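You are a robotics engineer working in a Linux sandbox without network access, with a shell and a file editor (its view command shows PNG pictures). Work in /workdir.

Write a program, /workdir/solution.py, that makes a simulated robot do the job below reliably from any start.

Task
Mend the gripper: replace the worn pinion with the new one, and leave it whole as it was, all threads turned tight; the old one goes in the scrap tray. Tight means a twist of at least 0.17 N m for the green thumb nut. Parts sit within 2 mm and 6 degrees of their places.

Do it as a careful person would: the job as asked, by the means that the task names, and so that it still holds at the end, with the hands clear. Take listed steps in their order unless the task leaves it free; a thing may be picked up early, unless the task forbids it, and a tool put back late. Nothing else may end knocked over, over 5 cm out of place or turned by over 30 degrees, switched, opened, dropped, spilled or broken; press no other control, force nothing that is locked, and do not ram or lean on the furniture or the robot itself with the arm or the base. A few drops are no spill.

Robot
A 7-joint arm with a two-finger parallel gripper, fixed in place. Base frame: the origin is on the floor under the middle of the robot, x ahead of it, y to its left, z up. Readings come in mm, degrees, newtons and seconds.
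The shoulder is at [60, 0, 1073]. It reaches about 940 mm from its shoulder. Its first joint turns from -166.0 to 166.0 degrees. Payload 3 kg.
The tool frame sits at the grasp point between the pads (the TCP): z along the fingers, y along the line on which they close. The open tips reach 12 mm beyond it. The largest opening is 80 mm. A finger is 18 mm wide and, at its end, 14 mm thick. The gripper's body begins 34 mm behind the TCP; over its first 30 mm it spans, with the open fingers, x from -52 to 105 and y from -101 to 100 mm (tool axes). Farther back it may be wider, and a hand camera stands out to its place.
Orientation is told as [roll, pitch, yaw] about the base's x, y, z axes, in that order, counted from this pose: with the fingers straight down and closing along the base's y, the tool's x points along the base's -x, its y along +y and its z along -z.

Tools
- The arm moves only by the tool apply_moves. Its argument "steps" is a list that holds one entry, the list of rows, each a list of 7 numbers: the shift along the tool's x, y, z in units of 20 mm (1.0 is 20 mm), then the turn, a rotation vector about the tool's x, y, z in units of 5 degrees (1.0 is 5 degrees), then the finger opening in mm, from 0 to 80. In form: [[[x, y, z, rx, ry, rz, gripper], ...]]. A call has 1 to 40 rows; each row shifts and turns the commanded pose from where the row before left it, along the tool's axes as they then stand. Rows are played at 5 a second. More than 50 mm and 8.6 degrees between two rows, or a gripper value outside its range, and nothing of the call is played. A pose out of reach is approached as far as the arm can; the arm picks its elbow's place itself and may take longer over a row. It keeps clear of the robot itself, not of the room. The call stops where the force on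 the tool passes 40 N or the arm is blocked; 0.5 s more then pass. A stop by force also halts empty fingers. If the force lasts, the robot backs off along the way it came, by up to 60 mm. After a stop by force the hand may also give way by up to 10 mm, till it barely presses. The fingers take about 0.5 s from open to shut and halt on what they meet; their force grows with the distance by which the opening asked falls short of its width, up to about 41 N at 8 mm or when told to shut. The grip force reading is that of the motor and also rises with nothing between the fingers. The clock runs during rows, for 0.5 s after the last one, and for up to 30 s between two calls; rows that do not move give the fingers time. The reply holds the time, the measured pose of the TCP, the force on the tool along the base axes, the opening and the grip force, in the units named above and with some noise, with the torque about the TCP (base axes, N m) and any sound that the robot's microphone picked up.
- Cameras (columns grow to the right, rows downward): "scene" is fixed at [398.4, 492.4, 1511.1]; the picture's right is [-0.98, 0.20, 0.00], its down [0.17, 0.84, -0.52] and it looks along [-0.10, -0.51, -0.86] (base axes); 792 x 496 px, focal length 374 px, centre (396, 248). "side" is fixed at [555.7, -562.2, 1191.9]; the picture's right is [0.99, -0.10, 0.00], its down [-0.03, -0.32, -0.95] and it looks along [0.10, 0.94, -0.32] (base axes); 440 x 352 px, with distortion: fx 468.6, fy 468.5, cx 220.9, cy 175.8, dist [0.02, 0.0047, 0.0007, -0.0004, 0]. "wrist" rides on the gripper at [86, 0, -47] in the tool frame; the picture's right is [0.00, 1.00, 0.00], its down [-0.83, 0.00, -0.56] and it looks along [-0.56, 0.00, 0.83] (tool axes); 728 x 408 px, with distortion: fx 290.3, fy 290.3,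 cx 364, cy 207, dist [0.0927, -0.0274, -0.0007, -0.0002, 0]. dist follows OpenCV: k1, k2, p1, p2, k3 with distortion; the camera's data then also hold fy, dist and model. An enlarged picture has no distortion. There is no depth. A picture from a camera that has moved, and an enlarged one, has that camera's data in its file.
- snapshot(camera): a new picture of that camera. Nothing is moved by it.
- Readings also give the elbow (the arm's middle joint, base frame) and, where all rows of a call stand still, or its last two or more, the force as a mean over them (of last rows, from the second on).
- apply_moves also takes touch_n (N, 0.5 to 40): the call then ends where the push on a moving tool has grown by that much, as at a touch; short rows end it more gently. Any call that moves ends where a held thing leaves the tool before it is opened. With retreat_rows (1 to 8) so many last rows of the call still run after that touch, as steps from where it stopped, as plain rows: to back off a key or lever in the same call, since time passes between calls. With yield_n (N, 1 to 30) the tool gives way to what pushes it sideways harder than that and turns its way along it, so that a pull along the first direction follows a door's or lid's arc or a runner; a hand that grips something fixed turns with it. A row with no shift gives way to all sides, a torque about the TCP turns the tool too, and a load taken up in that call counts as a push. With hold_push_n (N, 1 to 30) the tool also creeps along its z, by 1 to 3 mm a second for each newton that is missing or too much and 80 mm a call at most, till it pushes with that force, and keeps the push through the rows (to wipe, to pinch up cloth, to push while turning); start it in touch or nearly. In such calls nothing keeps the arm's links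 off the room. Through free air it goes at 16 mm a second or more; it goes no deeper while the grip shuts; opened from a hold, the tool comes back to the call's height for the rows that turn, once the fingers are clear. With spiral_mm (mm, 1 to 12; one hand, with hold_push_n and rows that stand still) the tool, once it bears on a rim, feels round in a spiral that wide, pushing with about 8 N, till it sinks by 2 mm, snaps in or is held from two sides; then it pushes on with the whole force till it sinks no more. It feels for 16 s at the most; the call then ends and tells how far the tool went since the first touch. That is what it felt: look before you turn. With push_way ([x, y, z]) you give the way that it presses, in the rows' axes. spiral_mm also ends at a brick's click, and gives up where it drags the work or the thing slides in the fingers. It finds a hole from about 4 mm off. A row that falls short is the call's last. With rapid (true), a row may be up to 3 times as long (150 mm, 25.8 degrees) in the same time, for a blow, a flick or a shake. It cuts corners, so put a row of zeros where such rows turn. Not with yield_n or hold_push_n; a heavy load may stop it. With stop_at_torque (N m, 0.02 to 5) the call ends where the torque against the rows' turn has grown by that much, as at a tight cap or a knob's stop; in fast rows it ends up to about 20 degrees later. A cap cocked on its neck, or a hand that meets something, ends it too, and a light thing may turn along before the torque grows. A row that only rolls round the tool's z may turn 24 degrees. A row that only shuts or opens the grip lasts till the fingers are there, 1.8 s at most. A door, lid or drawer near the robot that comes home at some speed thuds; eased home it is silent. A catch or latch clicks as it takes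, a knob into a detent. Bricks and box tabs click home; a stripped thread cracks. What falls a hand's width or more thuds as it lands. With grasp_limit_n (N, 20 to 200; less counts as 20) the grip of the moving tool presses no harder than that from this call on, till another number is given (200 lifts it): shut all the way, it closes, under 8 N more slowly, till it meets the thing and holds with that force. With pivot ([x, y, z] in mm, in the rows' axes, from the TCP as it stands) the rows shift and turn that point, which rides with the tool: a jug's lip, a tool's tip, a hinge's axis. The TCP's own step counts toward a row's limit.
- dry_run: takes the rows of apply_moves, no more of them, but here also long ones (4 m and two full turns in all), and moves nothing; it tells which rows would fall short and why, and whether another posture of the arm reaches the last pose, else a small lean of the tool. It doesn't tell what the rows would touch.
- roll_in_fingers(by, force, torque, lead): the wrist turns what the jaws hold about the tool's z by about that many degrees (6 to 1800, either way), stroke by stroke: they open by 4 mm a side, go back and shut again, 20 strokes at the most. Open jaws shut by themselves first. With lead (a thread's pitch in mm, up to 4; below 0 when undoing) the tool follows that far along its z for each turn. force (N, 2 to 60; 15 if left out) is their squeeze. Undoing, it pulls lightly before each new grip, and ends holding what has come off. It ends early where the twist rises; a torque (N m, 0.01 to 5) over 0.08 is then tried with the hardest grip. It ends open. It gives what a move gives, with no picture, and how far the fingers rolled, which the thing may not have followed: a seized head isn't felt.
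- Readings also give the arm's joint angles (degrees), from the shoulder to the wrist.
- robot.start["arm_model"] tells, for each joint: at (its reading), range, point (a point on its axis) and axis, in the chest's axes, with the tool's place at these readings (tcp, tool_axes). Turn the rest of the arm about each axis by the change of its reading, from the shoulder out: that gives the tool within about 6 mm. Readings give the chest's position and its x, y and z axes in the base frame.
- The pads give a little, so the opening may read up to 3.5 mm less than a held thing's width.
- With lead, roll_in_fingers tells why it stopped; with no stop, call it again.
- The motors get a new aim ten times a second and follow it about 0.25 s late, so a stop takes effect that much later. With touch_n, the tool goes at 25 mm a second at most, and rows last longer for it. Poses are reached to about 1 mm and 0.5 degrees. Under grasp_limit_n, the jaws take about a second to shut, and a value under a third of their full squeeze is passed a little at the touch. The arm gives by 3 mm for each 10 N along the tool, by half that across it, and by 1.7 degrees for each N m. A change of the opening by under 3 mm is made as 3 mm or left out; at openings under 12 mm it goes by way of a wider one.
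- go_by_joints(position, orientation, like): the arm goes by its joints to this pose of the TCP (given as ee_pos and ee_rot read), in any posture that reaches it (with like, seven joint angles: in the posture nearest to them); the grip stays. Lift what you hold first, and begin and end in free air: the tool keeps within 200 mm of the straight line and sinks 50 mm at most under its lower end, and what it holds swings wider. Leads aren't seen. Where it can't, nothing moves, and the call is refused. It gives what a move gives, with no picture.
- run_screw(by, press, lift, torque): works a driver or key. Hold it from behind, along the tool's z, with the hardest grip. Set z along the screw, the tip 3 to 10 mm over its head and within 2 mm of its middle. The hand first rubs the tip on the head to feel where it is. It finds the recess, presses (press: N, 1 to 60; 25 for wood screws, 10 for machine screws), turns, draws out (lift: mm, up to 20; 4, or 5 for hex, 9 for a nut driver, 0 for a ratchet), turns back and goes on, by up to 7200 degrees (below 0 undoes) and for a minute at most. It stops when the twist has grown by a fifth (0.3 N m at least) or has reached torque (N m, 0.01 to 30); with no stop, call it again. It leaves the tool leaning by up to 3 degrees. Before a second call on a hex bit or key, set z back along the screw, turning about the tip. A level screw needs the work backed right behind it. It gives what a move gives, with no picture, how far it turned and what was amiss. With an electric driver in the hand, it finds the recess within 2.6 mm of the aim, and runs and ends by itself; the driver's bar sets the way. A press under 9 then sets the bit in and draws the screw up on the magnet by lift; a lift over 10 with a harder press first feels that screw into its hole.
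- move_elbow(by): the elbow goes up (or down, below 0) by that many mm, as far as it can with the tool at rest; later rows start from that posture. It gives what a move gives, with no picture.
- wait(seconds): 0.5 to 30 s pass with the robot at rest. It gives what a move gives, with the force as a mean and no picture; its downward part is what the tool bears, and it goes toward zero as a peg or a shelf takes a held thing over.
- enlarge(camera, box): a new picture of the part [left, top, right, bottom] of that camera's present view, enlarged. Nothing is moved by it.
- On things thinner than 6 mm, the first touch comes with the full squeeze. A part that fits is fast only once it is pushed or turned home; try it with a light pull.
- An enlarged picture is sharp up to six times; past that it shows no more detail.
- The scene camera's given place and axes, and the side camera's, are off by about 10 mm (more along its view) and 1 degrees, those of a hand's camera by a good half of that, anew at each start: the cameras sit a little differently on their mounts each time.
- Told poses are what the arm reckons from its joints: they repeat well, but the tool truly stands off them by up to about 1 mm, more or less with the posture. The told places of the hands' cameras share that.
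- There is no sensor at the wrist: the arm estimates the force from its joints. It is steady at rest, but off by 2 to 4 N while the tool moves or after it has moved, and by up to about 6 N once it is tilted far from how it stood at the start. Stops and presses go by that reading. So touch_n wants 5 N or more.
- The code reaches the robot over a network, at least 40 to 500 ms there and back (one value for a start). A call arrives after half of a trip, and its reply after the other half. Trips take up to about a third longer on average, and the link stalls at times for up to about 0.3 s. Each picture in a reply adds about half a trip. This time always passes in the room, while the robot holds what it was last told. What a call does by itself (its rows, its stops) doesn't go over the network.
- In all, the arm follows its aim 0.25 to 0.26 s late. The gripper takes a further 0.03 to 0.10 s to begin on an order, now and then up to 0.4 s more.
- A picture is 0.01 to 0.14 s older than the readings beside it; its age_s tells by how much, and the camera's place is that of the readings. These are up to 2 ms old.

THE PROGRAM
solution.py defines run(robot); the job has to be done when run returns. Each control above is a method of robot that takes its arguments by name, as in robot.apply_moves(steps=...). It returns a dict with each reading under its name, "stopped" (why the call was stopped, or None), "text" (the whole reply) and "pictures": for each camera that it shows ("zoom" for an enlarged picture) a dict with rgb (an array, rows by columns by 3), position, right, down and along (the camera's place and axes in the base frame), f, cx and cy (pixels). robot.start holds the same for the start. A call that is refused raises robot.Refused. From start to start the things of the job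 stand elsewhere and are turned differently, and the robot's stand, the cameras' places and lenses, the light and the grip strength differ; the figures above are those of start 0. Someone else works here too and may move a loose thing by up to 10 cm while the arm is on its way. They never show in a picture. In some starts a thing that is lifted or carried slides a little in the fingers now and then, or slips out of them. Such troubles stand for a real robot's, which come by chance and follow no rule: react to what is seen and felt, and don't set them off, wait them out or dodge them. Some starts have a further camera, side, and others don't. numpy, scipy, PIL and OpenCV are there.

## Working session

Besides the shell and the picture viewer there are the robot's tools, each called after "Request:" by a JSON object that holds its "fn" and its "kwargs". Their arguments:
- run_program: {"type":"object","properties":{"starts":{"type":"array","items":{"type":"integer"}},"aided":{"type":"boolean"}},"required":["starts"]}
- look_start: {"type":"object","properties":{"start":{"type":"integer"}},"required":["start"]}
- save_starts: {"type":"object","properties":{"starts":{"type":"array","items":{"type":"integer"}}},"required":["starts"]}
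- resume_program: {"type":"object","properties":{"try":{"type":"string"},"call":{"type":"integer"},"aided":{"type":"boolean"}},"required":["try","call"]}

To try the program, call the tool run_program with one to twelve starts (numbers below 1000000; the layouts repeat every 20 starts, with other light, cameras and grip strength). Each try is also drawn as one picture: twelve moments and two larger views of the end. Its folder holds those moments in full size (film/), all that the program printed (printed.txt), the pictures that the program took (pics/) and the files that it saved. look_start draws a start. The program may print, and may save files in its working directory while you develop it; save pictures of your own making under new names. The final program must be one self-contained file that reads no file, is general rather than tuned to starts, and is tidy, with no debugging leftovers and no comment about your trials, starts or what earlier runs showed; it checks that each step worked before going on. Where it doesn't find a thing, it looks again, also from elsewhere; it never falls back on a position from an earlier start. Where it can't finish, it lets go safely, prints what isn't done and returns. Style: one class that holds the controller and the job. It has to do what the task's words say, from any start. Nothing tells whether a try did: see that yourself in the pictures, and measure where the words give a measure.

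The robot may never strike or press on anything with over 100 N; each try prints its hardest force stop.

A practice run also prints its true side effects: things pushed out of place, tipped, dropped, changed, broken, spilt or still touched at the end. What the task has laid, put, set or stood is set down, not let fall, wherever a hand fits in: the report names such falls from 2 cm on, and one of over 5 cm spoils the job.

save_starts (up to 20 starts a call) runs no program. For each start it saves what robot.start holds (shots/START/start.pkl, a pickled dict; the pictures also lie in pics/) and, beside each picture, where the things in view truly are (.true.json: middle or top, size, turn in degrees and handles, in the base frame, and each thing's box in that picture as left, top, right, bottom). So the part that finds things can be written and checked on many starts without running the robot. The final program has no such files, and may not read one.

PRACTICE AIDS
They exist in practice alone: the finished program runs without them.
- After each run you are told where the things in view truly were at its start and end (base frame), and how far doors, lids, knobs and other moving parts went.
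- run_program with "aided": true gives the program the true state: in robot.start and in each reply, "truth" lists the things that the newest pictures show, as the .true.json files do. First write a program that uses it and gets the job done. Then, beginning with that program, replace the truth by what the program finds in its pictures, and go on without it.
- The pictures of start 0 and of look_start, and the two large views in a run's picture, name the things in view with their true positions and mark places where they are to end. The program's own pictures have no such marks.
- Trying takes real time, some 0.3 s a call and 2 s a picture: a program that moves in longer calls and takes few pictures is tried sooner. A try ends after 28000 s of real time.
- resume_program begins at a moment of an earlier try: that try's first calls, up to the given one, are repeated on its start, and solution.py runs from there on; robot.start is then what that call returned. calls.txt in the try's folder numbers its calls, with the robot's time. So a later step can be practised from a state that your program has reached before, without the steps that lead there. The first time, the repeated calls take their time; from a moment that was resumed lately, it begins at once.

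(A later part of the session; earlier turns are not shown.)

View /workdir/v/a.png

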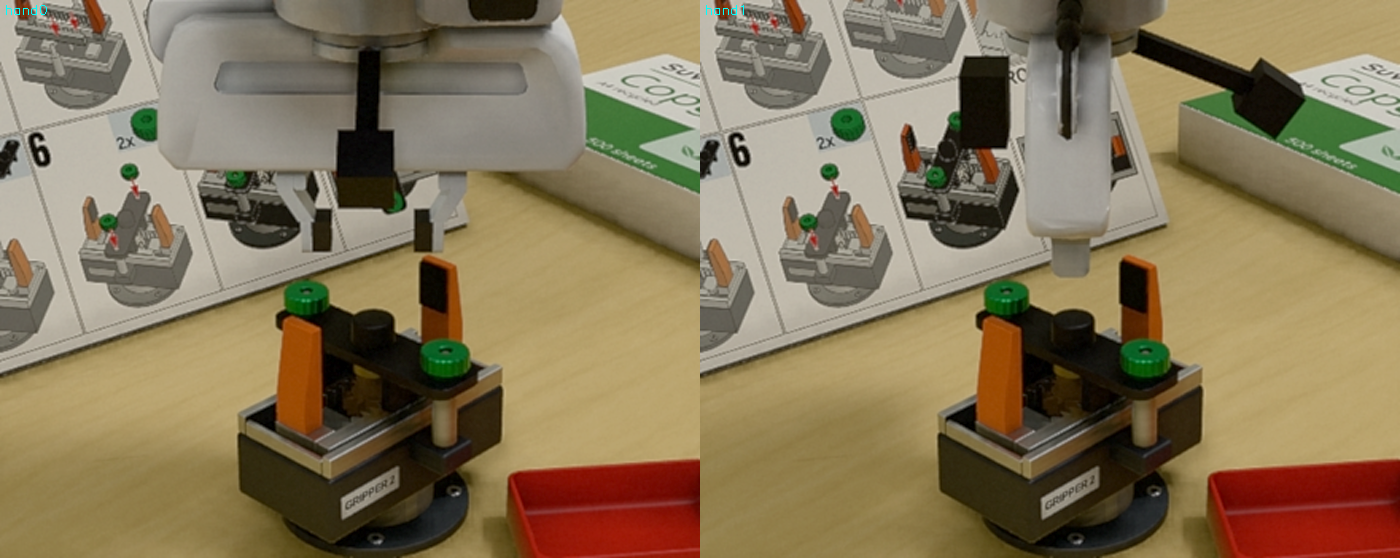

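```bash
cd /workdir; ls; cat lib.py; cat e8.py
```

```text
e1.py
e2.py
e3.py
e4.py
e5.py
e6.py
e7.py
e8.py
e9.py
lay.py
lib.py
mont.py
pics
runs
short.py
shots
solution.py
start0
t1.py
t2.py
t3.py
t4.py
t5.py
t6.py
v
vis.py
import numpy as np, cv2, pickle, time, re
T0=time.time()
from scipy.spatial.transform import Rotation as Rot
R0=np.diag([-1.,1.,-1.])
def rmat(rpy): return Rot.from_euler('xyz',rpy,degrees=True).as_matrix()@R0
Rz=lambda y:Rot.from_euler('z',y,degrees=True).as_matrix()
at=lambda p,z:np.r_[p[:2],z]
def proj(pic,P):
    d=np.array(P,float)-pic['position']; x=d@pic['right']/(d@pic['along']); y=d@pic['down']/(d@pic['along'])
    k=pic.get('dist')
    if k is not None:
        r2=x*x+y*y; f=1+k[0]*r2+k[1]*r2*r2; x,y=x*f,y*f
    return np.array([pic['cx']+pic['f']*x,pic['cy']+pic['f']*y])
def L(*a):
    with open('log.txt','a') as f: print(*a,file=f)
class Arm:
    def __init__(s,robot,g=80):
        s.r=robot; s.last=robot.start; s.g=g; s.sync(); s.tr=robot.start.get('truth')
    def log(s,tag,r):
        s.last=r; s.tr=r.get('truth',s.tr)
        f=lambda k:' '.join(str(x) for x in np.round(r[k],2)) if k in r else ''
        extra=[l for l in r['text'].split('\n') if not re.match(r'(t|ee_|contact_f|mean f|moment|grip_w|finger_f|joint|elbow|chest)\S*[: ]',l)]
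        L(f"{tag} {r['t']} p[{f('ee_pos')}] r[{f('ee_rot')}] F[{f('mean force') or f('contact_force')}] M[{f('moment')}] w{r['grip_width']} g{r['finger_force']} q3 {r['joint angles'][2]}",' '.join(extra).replace("the force on the tool changed by as much as was asked; the commanded pose now lies on the row's line, as far along as the tool got",'TOUCH'))
    def meas(s):
        r=s.last; p=np.array(r['ee_pos'],float)
        g=np.degrees(np.arctan2(p[1],p[0]-60))-r['joint angles'][6]
        return p,np.array([*r['ee_rot'][:2],r['ee_rot'][2]+360*np.round((g-r['ee_rot'][2])/360)])
    def sync(s): s.p,s.e=s.meas()
    yaw=property(lambda s:s.e[2])
    R=property(lambda s:rmat(s.e))
    def go(s,p=None,yaw=None,g=None,tilt=None,step=45,hold=0,tag='go',true=False,**kw):
        mp,me=s.meas()
        e=s.e.copy()
        if yaw is not None: e=np.array([0,0,yaw],float) if tilt is None else np.array([*tilt,yaw],float)
        if true: p=p+s.p-mp; e=e+s.e-me if yaw is not None else e
        p=s.p if p is None else np.array(p,float); g=s.g if g is None else g
        n=max(1,int(np.ceil(max(np.linalg.norm(p-s.p)/step,np.linalg.norm(e-s.e)/8.4))))
        rows=[];Rc=s.R
        for i in range(1,n+1):
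            Rn=rmat(s.e+(e-s.e)*i/n)
            rows.append([float(x) for x in (*(Rc.T@(p-s.p)/n/20),*(Rot.from_matrix(Rc.T@Rn).as_rotvec(degrees=True)/5),g)]); Rc=Rn
        rows+=[[0,0,0,0,0,0,g]]*hold
        for i in range(0,len(rows),40):
            r=s.r.apply_moves(steps=[rows[i:i+40]],**kw); s.log(tag,r)
            if r['stopped']: break
        s.g=g
        if 'out of reach' in r['text'] or (r['stopped'] and not ('touch_n' in kw or 'stop_at_torque' in kw or 'hold_push_n' in kw)): raise RuntimeError('stopped')
        if 'hold_push_n' in kw or 'yield_n' in kw: s.sync()
        elif r['stopped']:
            d=p-s.p; k=np.clip((s.meas()[0]-s.p)@d/(d@d),0,1); s.p=s.p+k*d; s.e=s.e+k*(e-s.e)
        else: s.p=p;s.e=e
        return r
    def spin(s,yaw,g=None,pre=0,post=0,rate=24,**kw):
        g=s.g if g is None else g
        d=s.yaw-yaw; n=max(1,int(np.ceil(abs(d)/rate)))
        r=s.r.apply_moves(steps=[[[0,0,0,0,0,0,g]]*pre+[[0,0,0,0,0,float(d/n/5),g]]*n+[[0,0,0,0,0,0,g]]*post],**kw); s.log('spin',r)
        if r['stopped']: yaw=s.meas()[1][2]; d=s.yaw-yaw
        e=Rot.from_matrix(s.R@Rz(d)@R0).as_euler('xyz',degrees=True); s.e=np.array([e[0],e[1],e[2]+360*np.round((yaw-e[2])/360)]); s.g=g
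        if 'out of reach' in r['text']: raise RuntimeError('reach')
        return r
    def keep(s,name,pic):
        cv2.imwrite(name+'.png',pic['rgb'][...,::-1])
        pickle.dump(dict(pic=pic,pos=s.last['ee_pos'],rot=s.last['ee_rot'],truth=s.tr,width=s.last['grip_width']),open(name+'.pkl','wb'))
    def snap(s,name,cam='wrist'):
        r=s.r.snapshot(camera=cam); s.tr=r.get('truth'); s.keep(name,r['pictures'][cam]); return r['pictures'][cam]
    def zoom(s,name,box,cam='wrist'):
        r=s.r.enlarge(camera=cam,box=[int(b) for b in box]); s.tr=r.get('truth'); s.keep(name,r['pictures']['zoom']); return r['pictures']['zoom']
    def zoom_at(a,name,P,half=45):
        pic=dict(position=a.p+a.R@np.array([85.6,0,-48.2]),right=a.R@[0,1,0],down=a.R@[-.8266,0,-.5628],along=a.R@[-.5628,0,.8266],f=290.3,cx=364,cy=207,dist=[.0927,-.0274])
        q=proj(pic,P); x0=np.clip(q[0]-half*1.78,0,728-half*3.56); y0=np.clip(q[1]-half,0,408-2*half)
        return a.zoom(name,[x0,y0,x0+half*3.56,y0+2*half])
    def tp(a,names=None):
        L('   TRUTH',' ; '.join(f"{t['name'].split()[-1]} {t.get('centre')} y{t.get('yaw')} t{t.get('tilt')} {t.get('foot_top_z')}".replace('.0','').replace(',','') for t in a.tr if 'centre' in t and 'USB' not in t['name'] and 'leaf' not in t['name'] and (names is None or any(n in t['name'] for n in names))))
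def run(robot):
    a=Arm(robot)
    T=robot.start['truth']
    get=lambda n:[t for t in a.tr if t['name']==n][0]
    b=get('gripper bridge'); c=np.array(b['centre']); yaw=b['yaw']+90; u=Rz(yaw)@[1,0,0]; v=Rz(yaw)@[0,1,0]
    az=np.degrees(np.arctan2(c[1],c[0]-60))
    a.go(at(c-u*100,1090),yaw); a.snap('top'); a.tp(); TT=a.tr
    lo,hi=az-95,az+185
    spots={'n0':c-v*100-u*165,'n1':c-v*50-u*165,'br':c+v*70-u*170,'co':c-u*165}
    def lay(name,z,yw=yaw):
        s=spots[name]
        a.go(at(a.p,890)); a.go(at(s,890),yw); a.go(at(s,z+8)); a.go(at(s,z-4),step=2,touch_n=5)
        spots[name]=a.meas()[0]; a.go(g=38); a.zoom_at(name+'_laid',a.p-[0,0,5],60 if name!='br' else 110); a.tp(); a.go(at(s,890))
    def down(s,z0,z1,yw):
        a.go(at(s,z0),yw); a.go(at(s,(z0+z1*2)/3),yw,true=True); a.go(at(s,z1),yw,true=True)
    def take(name,yw=yaw):
        s=spots[name]
        a.go(at(a.p,890)); a.go(at(s,890),yw,g=38); a.snap(name+'_far'); a.go(at(s,s[2]+45)); a.zoom_at(name+'_table',s-[0,0,5],45 if name!='br' else 120)
        down(s,s[2]+25,s[2],yw); a.go(g=0,grasp_limit_n=200); a.zoom_at(name+'_grip',a.p-[0,0,5],55 if name!='br' else 110); a.go(at(s,890),yw)
    for name,n in (('n0',c-u*48),('n1',c+u*48)):
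        a.go(at(n,880),lo+10,g=34); a.go(at(n,830),lo,step=15)
        for k in range(8):
            a.spin(hi,g=0,pre=1,grasp_limit_n=200 if k==0 else 25)
            if k<7: a.spin(lo,g=33,pre=1); a.go(a.p+[0,0,.78])
        a.go(a.p+[0,0,3],hold=3)
        a.go(a.p+[0,0,12],step=3)
        a.go(at(n,870)); a.spin(yaw)
        a.zoom_at(name+'_hand',a.p-[0,0,5],55)
        lay(name,734)
    a.go(at(c,880),yaw,g=34); a.zoom_at('bridge',c,100)
    down(c,850,830,yaw); a.go(g=0,grasp_limit_n=200); a.zoom_at('br_first',a.p-[0,0,5],110)
    a.go(a.p+[0,0,24],step=3)
    a.go(at(c,890)); a.zoom_at('br_hand',a.p-[0,0,5],110)
    lay('br',760)
    a.go(at(c,880),yaw,g=34); a.zoom_at('open0',at(c,800),90)
    a.go(at(c,860),yaw+90,g=32); a.zoom_at('open1',at(c,800),70)
    down(c,835,813,yaw+90); a.go(g=0); a.go(a.p+[0,0,20],step=3); a.zoom_at('co_hand',a.p-[0,0,15],70)
    lay('co',733)
    a.go(at(c+v*80,900),yaw+90,g=30); a.zoom_at('worn_top',at(c,790),60)
    a.go(at(c,860)); a.zoom_at('worn',at(c,790),60)
    down(c,830,803.5,yaw+90); a.go(g=0); a.zoom_at('worn_grip',a.p-[0,0,10],80); a.go(a.p+[0,0,40],step=3); a.zoom_at('worn_hand',a.p-[0,0,20],80); a.tp()
    a.go(at(c+v*80,900)); a.zoom_at('empty_top',at(c,790),80)
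    a.go(at(c+u*80,900),yaw+180); a.zoom_at('empty_top2',at(c,790),80)
    a.go(at(c+u*80,900),yaw); a.zoom_at('empty_top3',at(c,790),80)
    a.tr=TT; tr=get('scrap'); s=np.array(tr['top'])
    a.go(at(s,900),yaw); a.go(at(s,760)); a.go(at(s,745),step=2,touch_n=5); a.go(g=30); a.go(at(s,900)); a.snap('tray')
    a.go(at(c-u*100,1090),yaw); a.snap('top2'); a.tp()
    p=get('pinion'); s=np.array(p['centre']); P=360/14
    yw=p['yaw']; yw+=P*np.round((yaw-yw)/P)   # tool x along the pinion's x
    a.go(at(s+Rz(yw)@[50,0,0],880),yw,g=34); a.zoom_at('pin_top',s,35)
    a.go(at(s,800)); a.zoom_at('pin_table',s,45)
    down(s,770,745.5,yw); a.go(g=0); a.zoom_at('pin_grip',s,60); a.go(at(s,890)); a.zoom_at('pin_hand',a.p-[0,0,10],60)
    a.go(at(c,890),yaw+90); down(c,865,842,yaw+90); a.zoom_at('pin_over',at(c,825),90)
    a.go(at(c,802),yaw+90,true=True,step=2,touch_n=8); a.tp()
    if a.p[2]>805: a.go(hold=3,hold_push_n=10,spiral_mm=3)
    a.go(g=30); a.go(at(c,860)); a.zoom_at('pin_in',at(c,790),70); a.tp()
    take('co'); a.go(at(c,890),yaw+90); down(c,855,830,yaw+90); a.zoom_at('co_over',at(c,822),70); a.go(at(c,811),yaw+90,true=True,step=2,touch_n=8)
    if a.p[2]>815: a.go(hold=3,hold_push_n=10,spiral_mm=3)
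    a.go(g=32); a.go(at(c,860)); a.zoom_at('co_in',at(c,800),70); a.tp()
    take('br'); a.go(at(c,890),yaw); down(c,870,848,yaw); a.zoom_at('br_over',at(c,830),130); a.go(at(c,828),yaw,true=True,step=2,touch_n=8)
    if a.p[2]>832: a.go(hold=3,hold_push_n=10,spiral_mm=3)
    a.go(g=34); a.go(at(c,880)); a.zoom_at('br_in',at(c,815),100); a.tp()
    for name,n in (('n0',c-u*48),('n1',c+u*48)):
        take(name); a.go(at(n,890)); a.spin(hi); down(n,865,844,hi); a.zoom_at(name+'_over',at(n,832),70); a.go(at(n,832),hi,true=True,step=1.5,touch_n=6); a.tp(['nut'])
        for k in range(7):
            a.spin(lo,g=0,pre=1 if k else 0,grasp_limit_n=25); a.spin(hi,g=33,pre=1); a.go(a.p-[0,0,.78])
            a.tp(['nut'])
            if k in (0,1,6): a.zoom_at(f'{name}_k{k}',at(n,828),60)
        if name=='n0':
            a.go(g=0,grasp_limit_n=200)
            for k in range(16): a.spin(a.yaw-17,rate=6,post=2); a.tp(['nut'])
            a.go(g=34)
        else:
            a.spin(az+45)
            r=robot.roll_in_fingers(by=720,force=20,lead=1.0,torque=0.3); a.log('roll',r); a.sync(); a.g=36
        a.snap(f'{name}_end'); a.tp(['nut'])
        a.go(at(n,890))
```

```bash
cd /workdir; cat vis.py; cat t3.py; cat lay.py; cat mont.py; python lay.py 2>&1 | tail -30
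```

```text
import numpy as np, cv2, pickle
from types import SimpleNamespace as NS
from scipy.spatial.transform import Rotation as Rot
from scipy.optimize import least_squares
from lib import rmat,Rz,at
def load(f):
    d=pickle.load(open(f+'.pkl','rb')); p=d['pic']; rgb=p['rgb']
    if p.get('dist') is not None:
        K=np.array([[p['f'],0,p['cx']],[0,p.get('fy',p['f']),p['cy']],[0,0,1.]]); rgb=cv2.undistort(rgb,K,np.array(p['dist'],float))
    M=np.array([p['right'],p['down'],p['along']],float); M=Rot.from_matrix(M).as_matrix()
    return NS(rgb=rgb,C=np.array(p['position'],float),M=M,f=p['f'],c=np.array([p['cx'],p['cy']],float),truth=d['truth'],pos=np.array(d['pos']),R=rmat(d['rot']),raw=p)
def project(v,P,th=np.zeros(7)):
    q=((P-v.C)@v.M.T-th[:3])@Rot.from_rotvec(th[3:6],degrees=True).as_matrix()
    return q[...,:2]/q[...,2:]*v.f*(1+th[6]/100)+v.c
def ring(r,z,n=48):
    a=np.arange(n)*2*np.pi/n; return np.c_[r*np.cos(a),r*np.sin(a),np.full(n,z)]
A=np.arange(24)*np.pi/12; DIRS=np.array([np.cos(A),np.sin(A)])
def green(rgb):
    x=cv2.GaussianBlur(rgb.astype(np.float32),(0,0),0.8); r,g,b=x[...,0],x[...,1],x[...,2]
    return (g-np.maximum(r,b)*1.1>5)
def get(T,n): return [t for t in T if t['name']==n]
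def rim(r,z,sign,n=40,x=0):
    """points of a face's edge and the direction into the face"""
    p=ring(r,z,n); return np.c_[p+[x,0,0],-sign*ring(1,0,n)]
def fix(v,th):
    w=NS(**vars(v)); w.C=v.C+v.M.T@th[:3]; w.M=Rot.from_rotvec(th[3:6],degrees=True).as_matrix().T@v.M; w.f=v.f*(1+th[6]/100); return w
def pr(v,P):
    q=(P-v.C)@v.M.T; return q[...,:2]/q[...,2:]*v.f+v.c
def unpr(v,px,z):
    d=np.r_[(np.array(px)-v.c)/v.f,1]@v.M; return v.C+d*(z-v.C[2])/d[2]
def match(v,model,p,R,axes,first=1.0,last=0.15):
    """axes: rows of (shift3, turn3 deg, halfcount): step per mm of band"""
    axes=np.array(axes,float); img=np.sqrt(v.rgb.astype(np.float32)+4)
    scale=v.f/((p-v.C)@v.M[2]); band=first; counts=axes[:,6].astype(int)
    while True:
        b=max(band,last,0.9/scale)
        sm=cv2.GaussianBlur(img,(0,0),max(0.6,0.45*b*scale))
        g=np.stack(np.meshgrid(*[np.arange(-n,n+1) for n in counts],indexing='ij'),-1).reshape(-1,len(axes))*band@axes[:,:6]
        Rs=Rot.from_rotvec(g[:,3:],degrees=True).as_matrix()@R; ps=p+g[:,:3]
        pts=np.concatenate([model[:,:3]+k*b*model[:,3:6] for k in(-1,1,3)])
        q=(pr(v,pts@Rs.transpose(0,2,1)+ps[:,None])-0.5).astype(np.float32)
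        out,edge,inner=np.split(cv2.remap(sm,q,None,cv2.INTER_LINEAR,borderMode=cv2.BORDER_REPLICATE),3,axis=1)
        sat=lambda d:np.tanh(np.linalg.norm(d,axis=-1)/2.0)
        s=(sat(out-edge)-0.5*sat(edge-inner)).mean(1); k=s.argmax(); p,R=ps[k],Rs[k]
        if band<0.03: return p,R,s[k]
        band/=2; counts=np.full(len(axes),2)
from vis import *
import glob,sys,time
NUT=np.vstack([rim(11.2,0,1),rim(3.4,0,-1,24)])
def calib(V,verbose=False,fw=1e3):
    b=get(V[0].truth,'gripper bridge')[0]; c=np.array(b['centre']); c[2]=829; yaw=b['yaw']+90
    obs=[]
    for v in V:
        m=green(v.rgb).astype(np.uint8); n,lab,st,ce=cv2.connectedComponentsWithStats(m)
        for s in(-48,48):
            P=c+Rz(yaw)@[s,0,-4]; q=pr(v,P); r=12*v.f/((P-v.C)@v.M[2])
            k=[i for i in range(1,n) if st[i,4]>r*r*1.2 and np.linalg.norm(ce[i]-q)<1.5*r]
            if len(k)!=1: continue
            x,y,w,h,_=st[k[0]]
            if x<2 or y<2 or x+w>m.shape[1]-2 or y+h>m.shape[0]-2 or (v.raw.get('dist') is not None and (y<14 or y+h>285)): continue
            obs.append([v,s,ce[k[0]]+0.5,12/r])
    x=np.r_[np.zeros(7),c[:2],yaw]
    for it in range(3):
        dz=-4.5 if it==0 else 0
        def res(x):
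            return np.r_[np.concatenate([(pr(fix(v,x[:7]),np.r_[x[7:9],829+dz]+Rz(x[9])@[s,0,0])-q)*sc for v,s,q,sc in obs]),x[:3]*0.02,x[3:6]*0.3,x[6]*0.3*fw]
        r=least_squares(res,x,loss='soft_l1',f_scale=0.5); x=r.x; sc=[]
        if it==2: break
        for o in obs:
            w=fix(o[0],x[:7]); P=np.r_[x[7:9],829]+Rz(x[9])@[o[1],0,0]
            p,R,s=match(w,NUT,P,np.eye(3),[[1,0,0,0,0,0,4],[0,1,0,0,0,0,4]]); o[2]=pr(w,p); sc.append(s)
        scs=sc
    e=r.fun[:-7]
    if verbose: print(len(obs),'t',(V[0].R.T@V[0].M.T@x[:3]).round(1),'w',x[3:6].round(2),'f',x[6].round(2),'dc',(x[7:9]-c[:2]).round(1),'dyaw',(x[9]-yaw).round(2),'rms',e.std().round(2),np.abs(e).max().round(2),'score',np.min(scs).round(2),np.mean(scs).round(2))
    return x,obs
if __name__=='__main__':
  for d in sorted(glob.glob('runs/009_start*'))+sorted(glob.glob('runs/010_start*')):
    V=[load(f[:-4]) for f in sorted(glob.glob(d+'/cal?.pkl'))]
    print(d[5:],end=' '); x,obs=calib(V,True)
    if '009' in d:
        for name,rs,sg in (('out',np.arange(10.4,12.3,.2),1),('in',np.arange(2.6,4.2,.2),-1)):
            print(name,[(round(float(r),1),round(float(np.mean([match(fix(o[0],x[:7]),rim(r,0,sg),unpr(fix(o[0],x[:7]),o[2],829),np.eye(3),[[1,0,0,0,0,0,1],[0,1,0,0,0,0,1]],first=0.05)[2] for o in obs])),2)) for r in rs])
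import json,glob,numpy as np
from lib import *
for s in range(20):
    T={}
    for f in sorted(glob.glob(f'shots/{s}/**/*.true.json',recursive=True)):
        j=json.load(open(f)); j=j if isinstance(j,list) else j.get('things',j)
        for t in j: T.setdefault(t['name'],t)
    if s==0: print({k:{a:b for a,b in v.items() if a!='box'} for k,v in T.items()})
    b=T['gripper bridge']; c=np.array(b['centre']); yaw=b['yaw']+90; R=Rz(yaw)
    o=f"{s:2d} c{c[:2].round()} yaw{yaw:5.1f} r{np.hypot(c[0]-60,c[1]):4.0f}"
    for k,t in T.items():
        if any(w in k for w in('scrap','leaf','ream','USB')) or k=='pinion':
            p=np.array(t.get('centre',t.get('top'))); o+=f" {k[:5]}{(R.T@(p-c))[:2].round().astype(int)}y{t.get('yaw',0)-yaw:.0f}"+(f"r{np.hypot(p[0]-60,p[1]):.0f}" if k=='pinion' or 'scrap' in k else '')
    print(o)
import sys,cv2,numpy as np
# usage: mont.py out cols width gamma files...
out,cols,w,gam=sys.argv[1],int(sys.argv[2]),int(sys.argv[3]),float(sys.argv[4])
ims=[]
for f in sys.argv[5:]:
    i=cv2.imread(f); i=cv2.resize(i,(w,int(i.shape[0]*w/i.shape[1])),interpolation=cv2.INTER_AREA if w<i.shape[1] else cv2.INTER_CUBIC)
    i=(255*(i/255.)**gam).astype(np.uint8)
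    cv2.putText(i,f.split('/')[-1][:-4] if len(set(x.split('/')[1] for x in sys.argv[5:] if '/' in x))<2 else f.split('/')[1][4:]+' '+f.split('/')[-1][:-4],(4,14),0,0.45,(255,255,0),1); ims.append(i)
h=max(i.shape[0] for i in ims)
ims=[np.pad(i,((0,h-i.shape[0]),(0,0),(0,0))) for i in ims]
while len(ims)%cols: ims.append(np.zeros_like(ims[0]))
cv2.imwrite(out,np.vstack([np.hstack(ims[r:r+cols]) for r in range(0,len(ims),cols)]))
{'gripper jaw': {'name': 'gripper jaw', 'centre': [752.0, 327.0, 811.0], 'size': [94.0, 38.0, 66.0], 'yaw': -45.0, 'tilt': 0, 'foot_top_z': [778.0, 844.0]}, 'pinion': {'name': 'pinion', 'centre': [619.0, 256.0, 731.0], 'size': [31.0, 32.0, 22.0], 'yaw': 42.0, 'tilt': 0, 'foot_top_z': [720.0, 742.0]}, 'gripper bridge': {'name': 'gripper bridge', 'centre': [739.0, 329.0, 810.0], 'size': [32.0, 120.0, 39.0], 'yaw': -45.0, 'tilt': 0, 'foot_top_z': [790.0, 830.0]}, 'green thumb nut': {'name': 'green thumb nut', 'centre': [705.0, 295.0, 822.0], 'size': [24.0, 24.0, 13.0], 'yaw': -45.0, 'tilt': 0, 'foot_top_z': [816.0, 829.0]}, 'worn pinion': {'name': 'worn pinion', 'centre': [739.0, 329.0, 789.0], 'size': [31.0, 32.0, 22.0], 'yaw': -45.0, 'tilt': 0, 'foot_top_z': [778.0, 800.0]}, 'scrap': {'name': 'scrap', 'top': [909.0, 187.0, 724.0], 'size': [104.0, 74.0], 'yaw': -45.0}}
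 0 c[739. 329.] yaw 45.0 r 755 pinio[-136   33]y-3r615 scrap[  20 -221]y-90r869
 1 c[562. 223.] yaw 45.0 r 549 pinio[-115   63]y81r419 scrap[-123  -54]y50r463 scrap[-123  -54]y50r463 USB c[-248 -343]y-180
 2 c[ 555. -240.] yaw  0.0 r 550 pinio[ 92 -91]y-71r674 scrap[-120   42]y36r424 USB c[-249 -342]y180 USB c[-195 -400]y0
 3 c[562. 364.] yaw 45.0 r 620 pinio[ 70 138]y91r684 scrap[-129  -31]y-42r500 scrap[-129  -31]y-42r500
 4 c[633. 223.] yaw 45.0 r 615 pinio[  42 -118]y18r707 scrap[  20 -221]y-90r747
 5 c[598. 400.] yaw 45.0 r 670 pinio[-140 -157]y113r582 scrap[  19 -220]y-90r753
 6 c[562. 435.] yaw 45.0 r 664 pinio[-190  158]y7r486 scrap[  18 -129]y91r703
 7 c[527. 329.] yaw 45.0 r 571 pinio[-177  209]y-66r401 scrap[-141   39]y-142r426 scrap[-141   39]y-142r426
 8 c[597. 258.] yaw 45.0 r 596 pinio[-127  182]y-37r436 scrap[-110   -3]y-207r494
 9 c[562. 294.] yaw 45.0 r 582 pinio[ 87 146]y119r650 scrap[  20 -221]y-90r689 scrap[  20 -221]y-90r689
10 c[668. 329.] yaw 45.0 r 691 pinio[-85 120]y13r583 scrap[-94 -73]y-97r629
11 c[ 605. -240.] yaw  0.0 r 596 pinio[ -13 -124]y-17r645 scrap[  20 -220]y-90r729 USB c[-248 -342]y-180 USB c[-195 -400]y0
12 c[598. 400.] yaw 45.0 r 670 pinio[-49 115]y-128r615 scrap[-103  -20]y-83r572 scrap[-103  -20]y-83r572
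13 c[633. 364.] yaw 45.0 r 679 pinio[-50  87]y-208r615 scrap[  21 -220]y-90r776
14 c[633. 364.] yaw 45.0 r 679 pinio[-127   44]y112r545 scrap[  21 -220]y-90r776
15 c[562. 293.] yaw 45.0 r 581 pinio[-159   -8]y-37r432 scrap[103 -23]y104r687
16 c[562. 294.] yaw 45.0 r 582 pinio[-38  79]y-160r529 scrap[  20 -221]y-90r689
17 c[704. 364.] yaw 45.0 r 740 pinio[-107  -99]y-131r674 scrap[  20 -219]y-90r843 USB c[-248 -342]y-180
18 c[598. 329.] yaw 45.0 r 631 pinio[-18 176]y-138r596 scrap[-147   76]y-28r471 scrap[-147   76]y-28r471
19 c[633. 435.] yaw 45.0 r 719 pinio[ 58 212]y-136r779 scrap[  20 -221]y-90r799
```

```bash
cd /workdir; ls runs/010_start13 runs/011_start4 runs/012_start35; python mont.py v/a.png 3 660 0.8 runs/010_start{0,2,6,13,15,16}/over0.png runs/010_start{0,2,6,13,15,16}/over1.png
```

```text
runs/010_start13:
cal0.pkl
cal0.png
cal1.pkl
cal1.png
cal2.pkl
cal2.png
cal3.pkl
cal3.png
cal4.pkl
cal4.png
cal5.pkl
cal5.png
cal6.pkl
cal6.png
calls.txt
end.pkl
end.png
film
film.png
grip.pkl
grip.png
over0.pkl
over0.png
over1.pkl
over1.png
pics
pin0.pkl
pin0.png
pin1.pkl
pin1.png
printed.txt
s0.pkl
s0.png
s1.pkl
s1.png
s2.pkl
s2.png
solution.py
touch.pkl
touch.png
tray.pkl
tray.png

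runs/011_start4:
br_far.pkl
br_far.png
br_first.pkl
br_first.png
br_grip.pkl
br_grip.png
br_hand.pkl
br_hand.png
br_in.pkl
br_in.png
br_laid.pkl
br_laid.png
br_over.pkl
br_over.png
br_table.pkl
br_table.png
bridge.pkl
bridge.png
calls.txt
co_far.pkl
co_far.png
co_grip.pkl
co_grip.png
co_hand.pkl
co_hand.png
co_in.pkl
co_in.png
co_laid.pkl
co_laid.png
co_over.pkl
co_over.png
co_table.pkl
co_table.png
empty_top.pkl
empty_top.png
empty_top2.pkl
empty_top2.png
empty_top3.pkl
empty_top3.png
film
film.png
log.txt
n0_end.pkl
n0_end.png
n0_far.pkl
n0_far.png
n0_grip.pkl
n0_grip.png
n0_hand.pkl
n0_hand.png
n0_k0.pkl
n0_k0.png
n0_k1.pkl
n0_k1.png
n0_k6.pkl
n0_k6.png
n0_laid.pkl
n0_laid.png
n0_over.pkl
n0_over.png
n0_table.pkl
n0_table.png
n1_end.pkl
n1_end.png
n1_far.pkl
n1_far.png
n1_grip.pkl
n1_grip.png
n1_hand.pkl
n1_hand.png
n1_k0.pkl
n1_k0.png
n1_k1.pkl
n1_k1.png
n1_k6.pkl
n1_k6.png
n1_laid.pkl
n1_laid.png
n1_over.pkl
n1_over.png
n1_table.pkl
n1_table.png
open0.pkl
open0.png
open1.pkl
open1.png
pics
pin_grip.pkl
pin_grip.png
pin_hand.pkl
pin_hand.png
pin_in.pkl
pin_in.png
pin_over.pkl
pin_over.png
pin_table.pkl
pin_table.png
pin_top.pkl
pin_top.png
printed.txt
solution.py
top.pkl
top.png
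top2.pkl
top2.png
tray.pkl
tray.png
worn.pkl
worn.png
worn_grip.pkl
worn_grip.png
worn_hand.pkl
worn_hand.png
worn_top.pkl
worn_top.png

runs/012_start35:
calls.txt
film
film.png
grip0.pkl
grip0.png
grip1.pkl
grip1.png
h01.pkl
h01.png
h03.pkl
h03.png
h05.pkl
h05.png
h11.pkl
h11.png
log.txt
lost1.pkl
lost1.png
lost1b.pkl
lost1b.png
p0.pkl
p0.png
p1.pkl
p1.png
p2.pkl
p2.png
pics
printed.txt
q0.pkl
q0.png
q1.pkl
q1.png
solution.py
top.pkl
top.png
```

View /workdir/v/a.png

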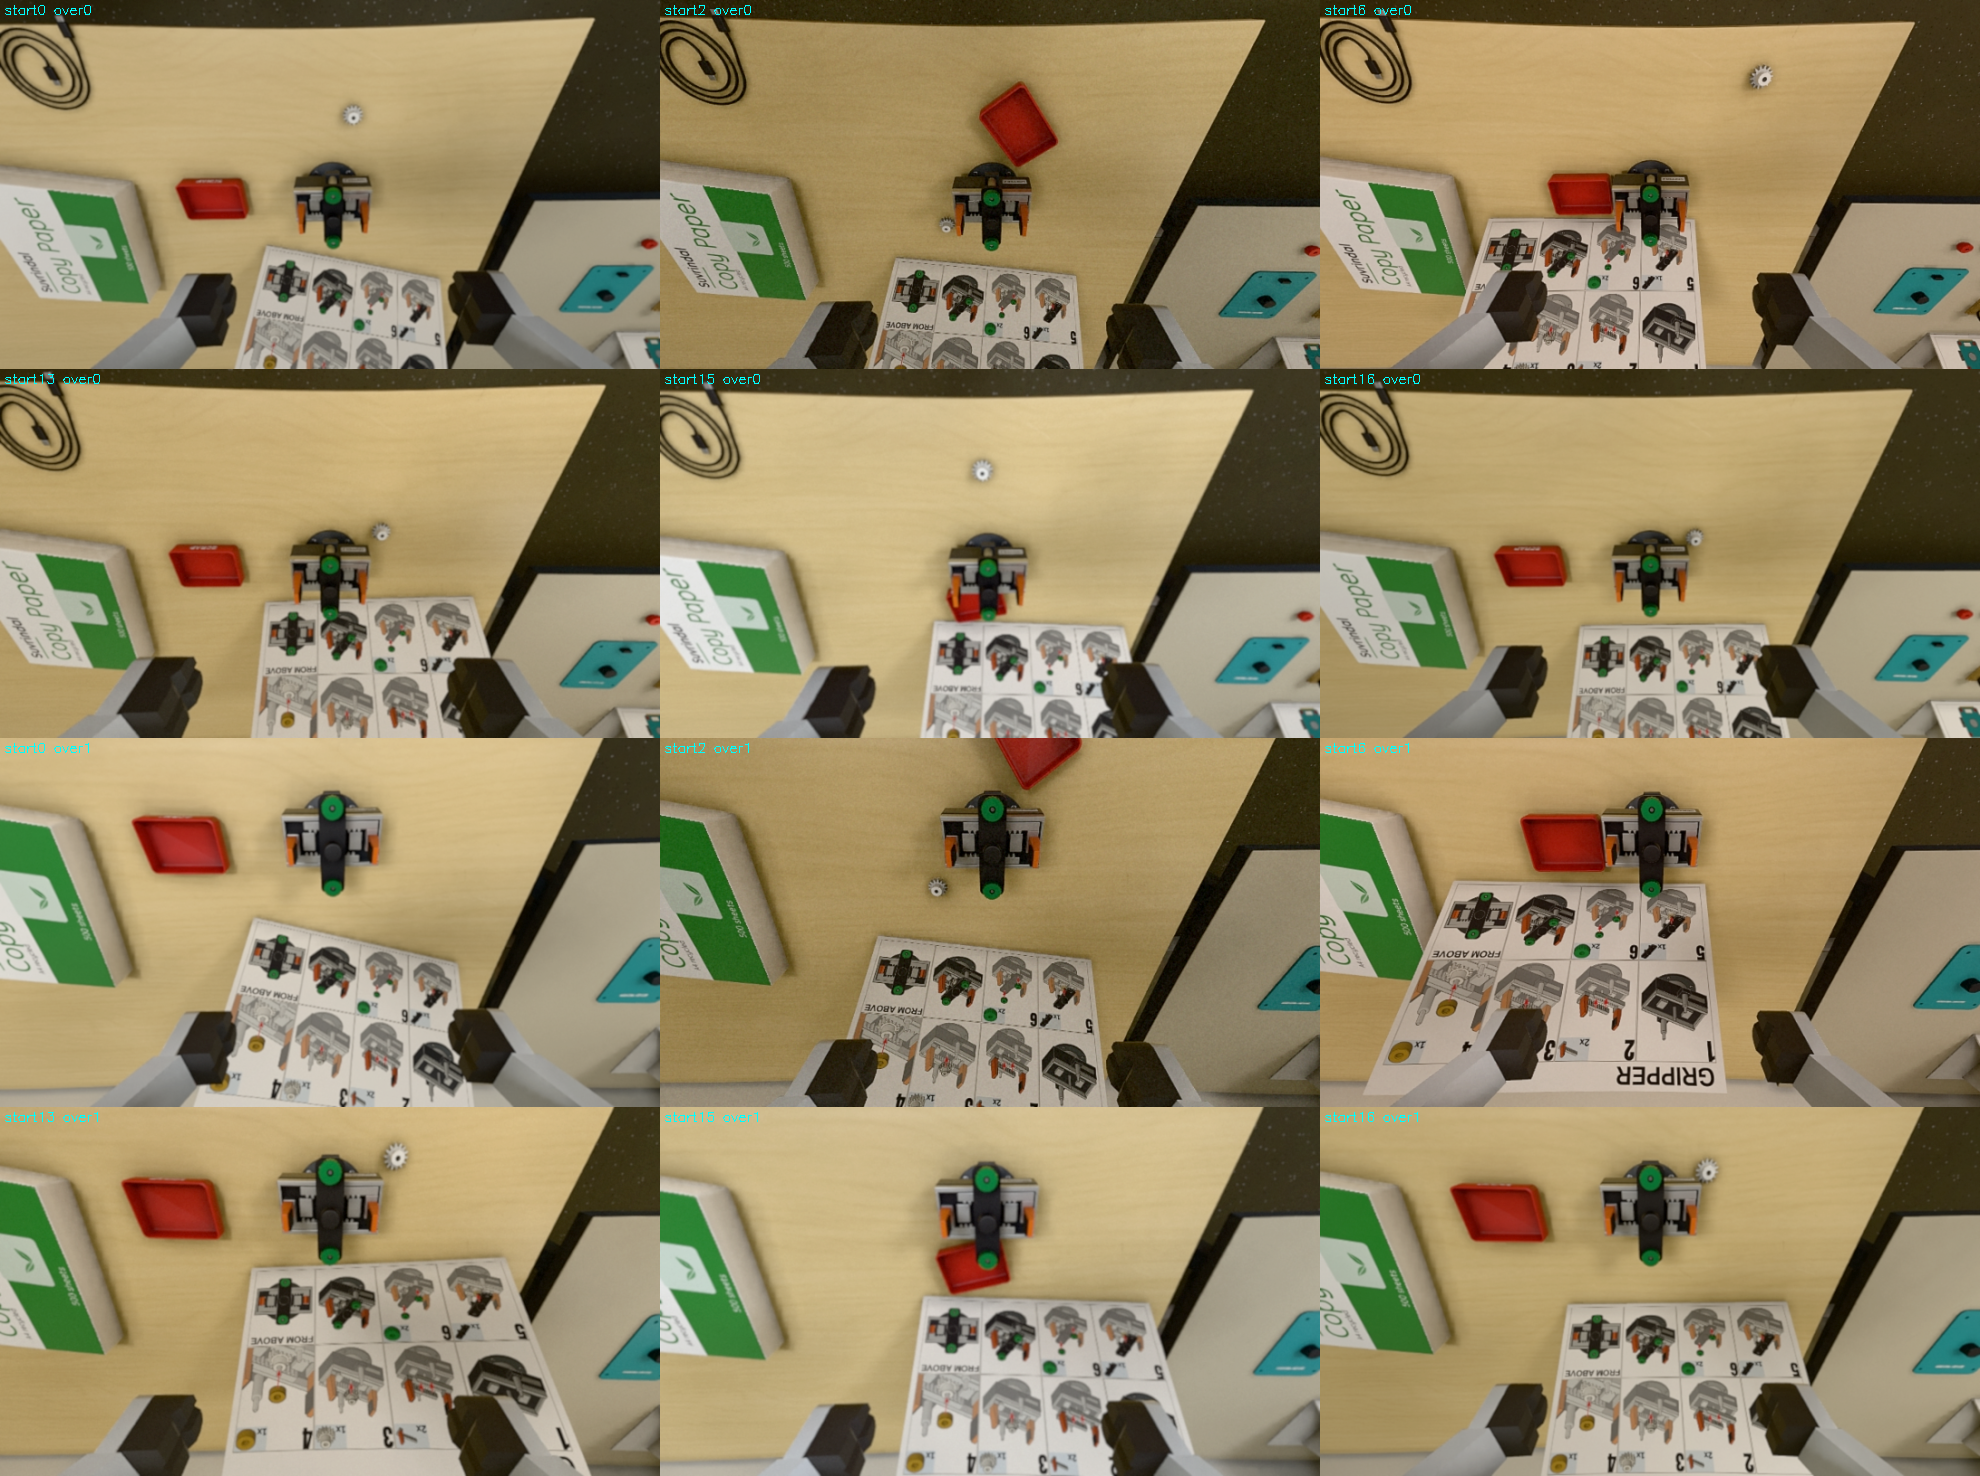

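View /workdir/start0/pics/000_scene.png

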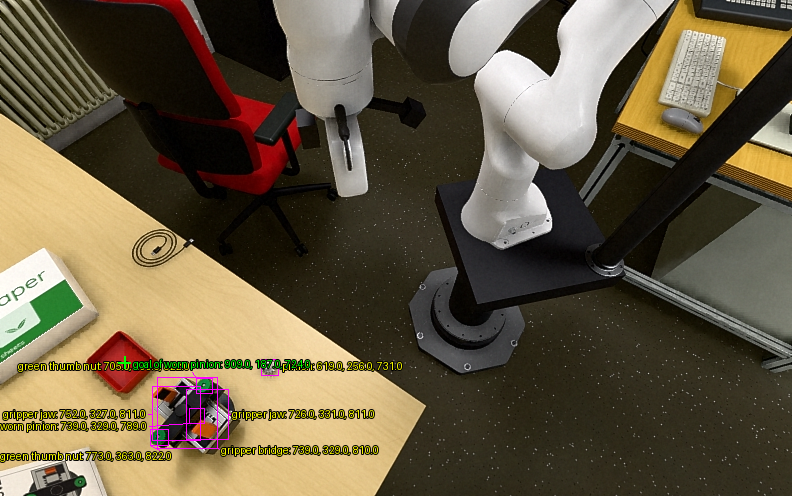

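```bash
cd /workdir; python mont.py v/a.png 4 490 0.75 runs/011_start4/{n0_hand,n0_table,n0_grip,n0_over,br_first,br_hand,br_table,br_over,co_hand,co_table,co_grip,co_over,worn_top,worn_hand,empty_top,empty_top2,pin_top,pin_table,pin_grip,pin_hand,pin_over,pin_in,co_in,br_in}.png; cat e9.py
```

```text
def run(robot):
    a=Arm(robot)
    get=lambda n:[t for t in a.tr if t['name']==n][0]
    b=get('gripper bridge'); c=np.array(b['centre']); yaw=b['yaw']+90; u=Rz(yaw)@[1,0,0]; v=Rz(yaw)@[0,1,0]
    a.go(at(c-u*150,1090),yaw); a.snap('top'); s0=np.array(get('pinion')['centre']); s=s0
    def rel(tag):
        p=get('pinion'); mp,me=a.meas(); d=rmat(me).T@(np.array(p['centre'])-mp)
        L('   REL',tag,d.round(1),'yaw',round(p['yaw']-me[2]),'tilt',p['tilt'],p['centre'],a.last['grip_width']); return d
    for k in range(4):
        a.go(at(s+u*50,880),yaw,g=34); a.snap(f'p{k}'); p=get('pinion')
        if np.linalg.norm(np.array(p['centre'])-s)>2: print('moved',k,s,p)
        s=np.array(p['centre'])
        if p['tilt']>10: print('tipped',p); return
        a.go(at(s,800)); a.snap(f'q{k}'); p=get('pinion')
        if np.linalg.norm(np.array(p['centre'])-s)>2: print('moved late',k,s,p); s=np.array(p['centre']); a.go(at(s,800))
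        a.go(at(s,755)); a.go(at(s,747),step=4); a.go(g=0); a.zoom_at(f'grip{k}',a.p-[0,0,10],70); d0=rel('grip')
        try:
            for j,(pp,yy) in enumerate([(at(s,780),yaw),(at(s,890),yaw),(at(c,890),yaw+90),(at(c,870),yaw+90),(at(s0,890),yaw),(at(s0,760),yaw)]):
                a.go(pp,yy); a.zoom_at(f'h{k}{j}',a.p-[0,0,10],70) if j in(1,3,5) else None; d=rel(j)
                if np.linalg.norm(d-d0)>1.3: print('slid',k,j,d0.round(1),d.round(1),get('pinion')['tilt']); d0=d
            a.go(at(s0,735),step=2,touch_n=5); a.go(g=34); s=at(a.p,731)
        except RuntimeError:
            print('stop',k,j,a.last['stopped']); a.sync(); a.go(hold=5); a.go(at(a.p,1000),g=34); a.snap(f'lost{k}'); a.go(at(c-u*150,1090),yaw); a.snap(f'lost{k}b'); a.tp(['pinion']); print(get('pinion')); s=np.array(get('pinion')['centre'])
        a.go(at(a.p,max(a.p[2],880)))
```

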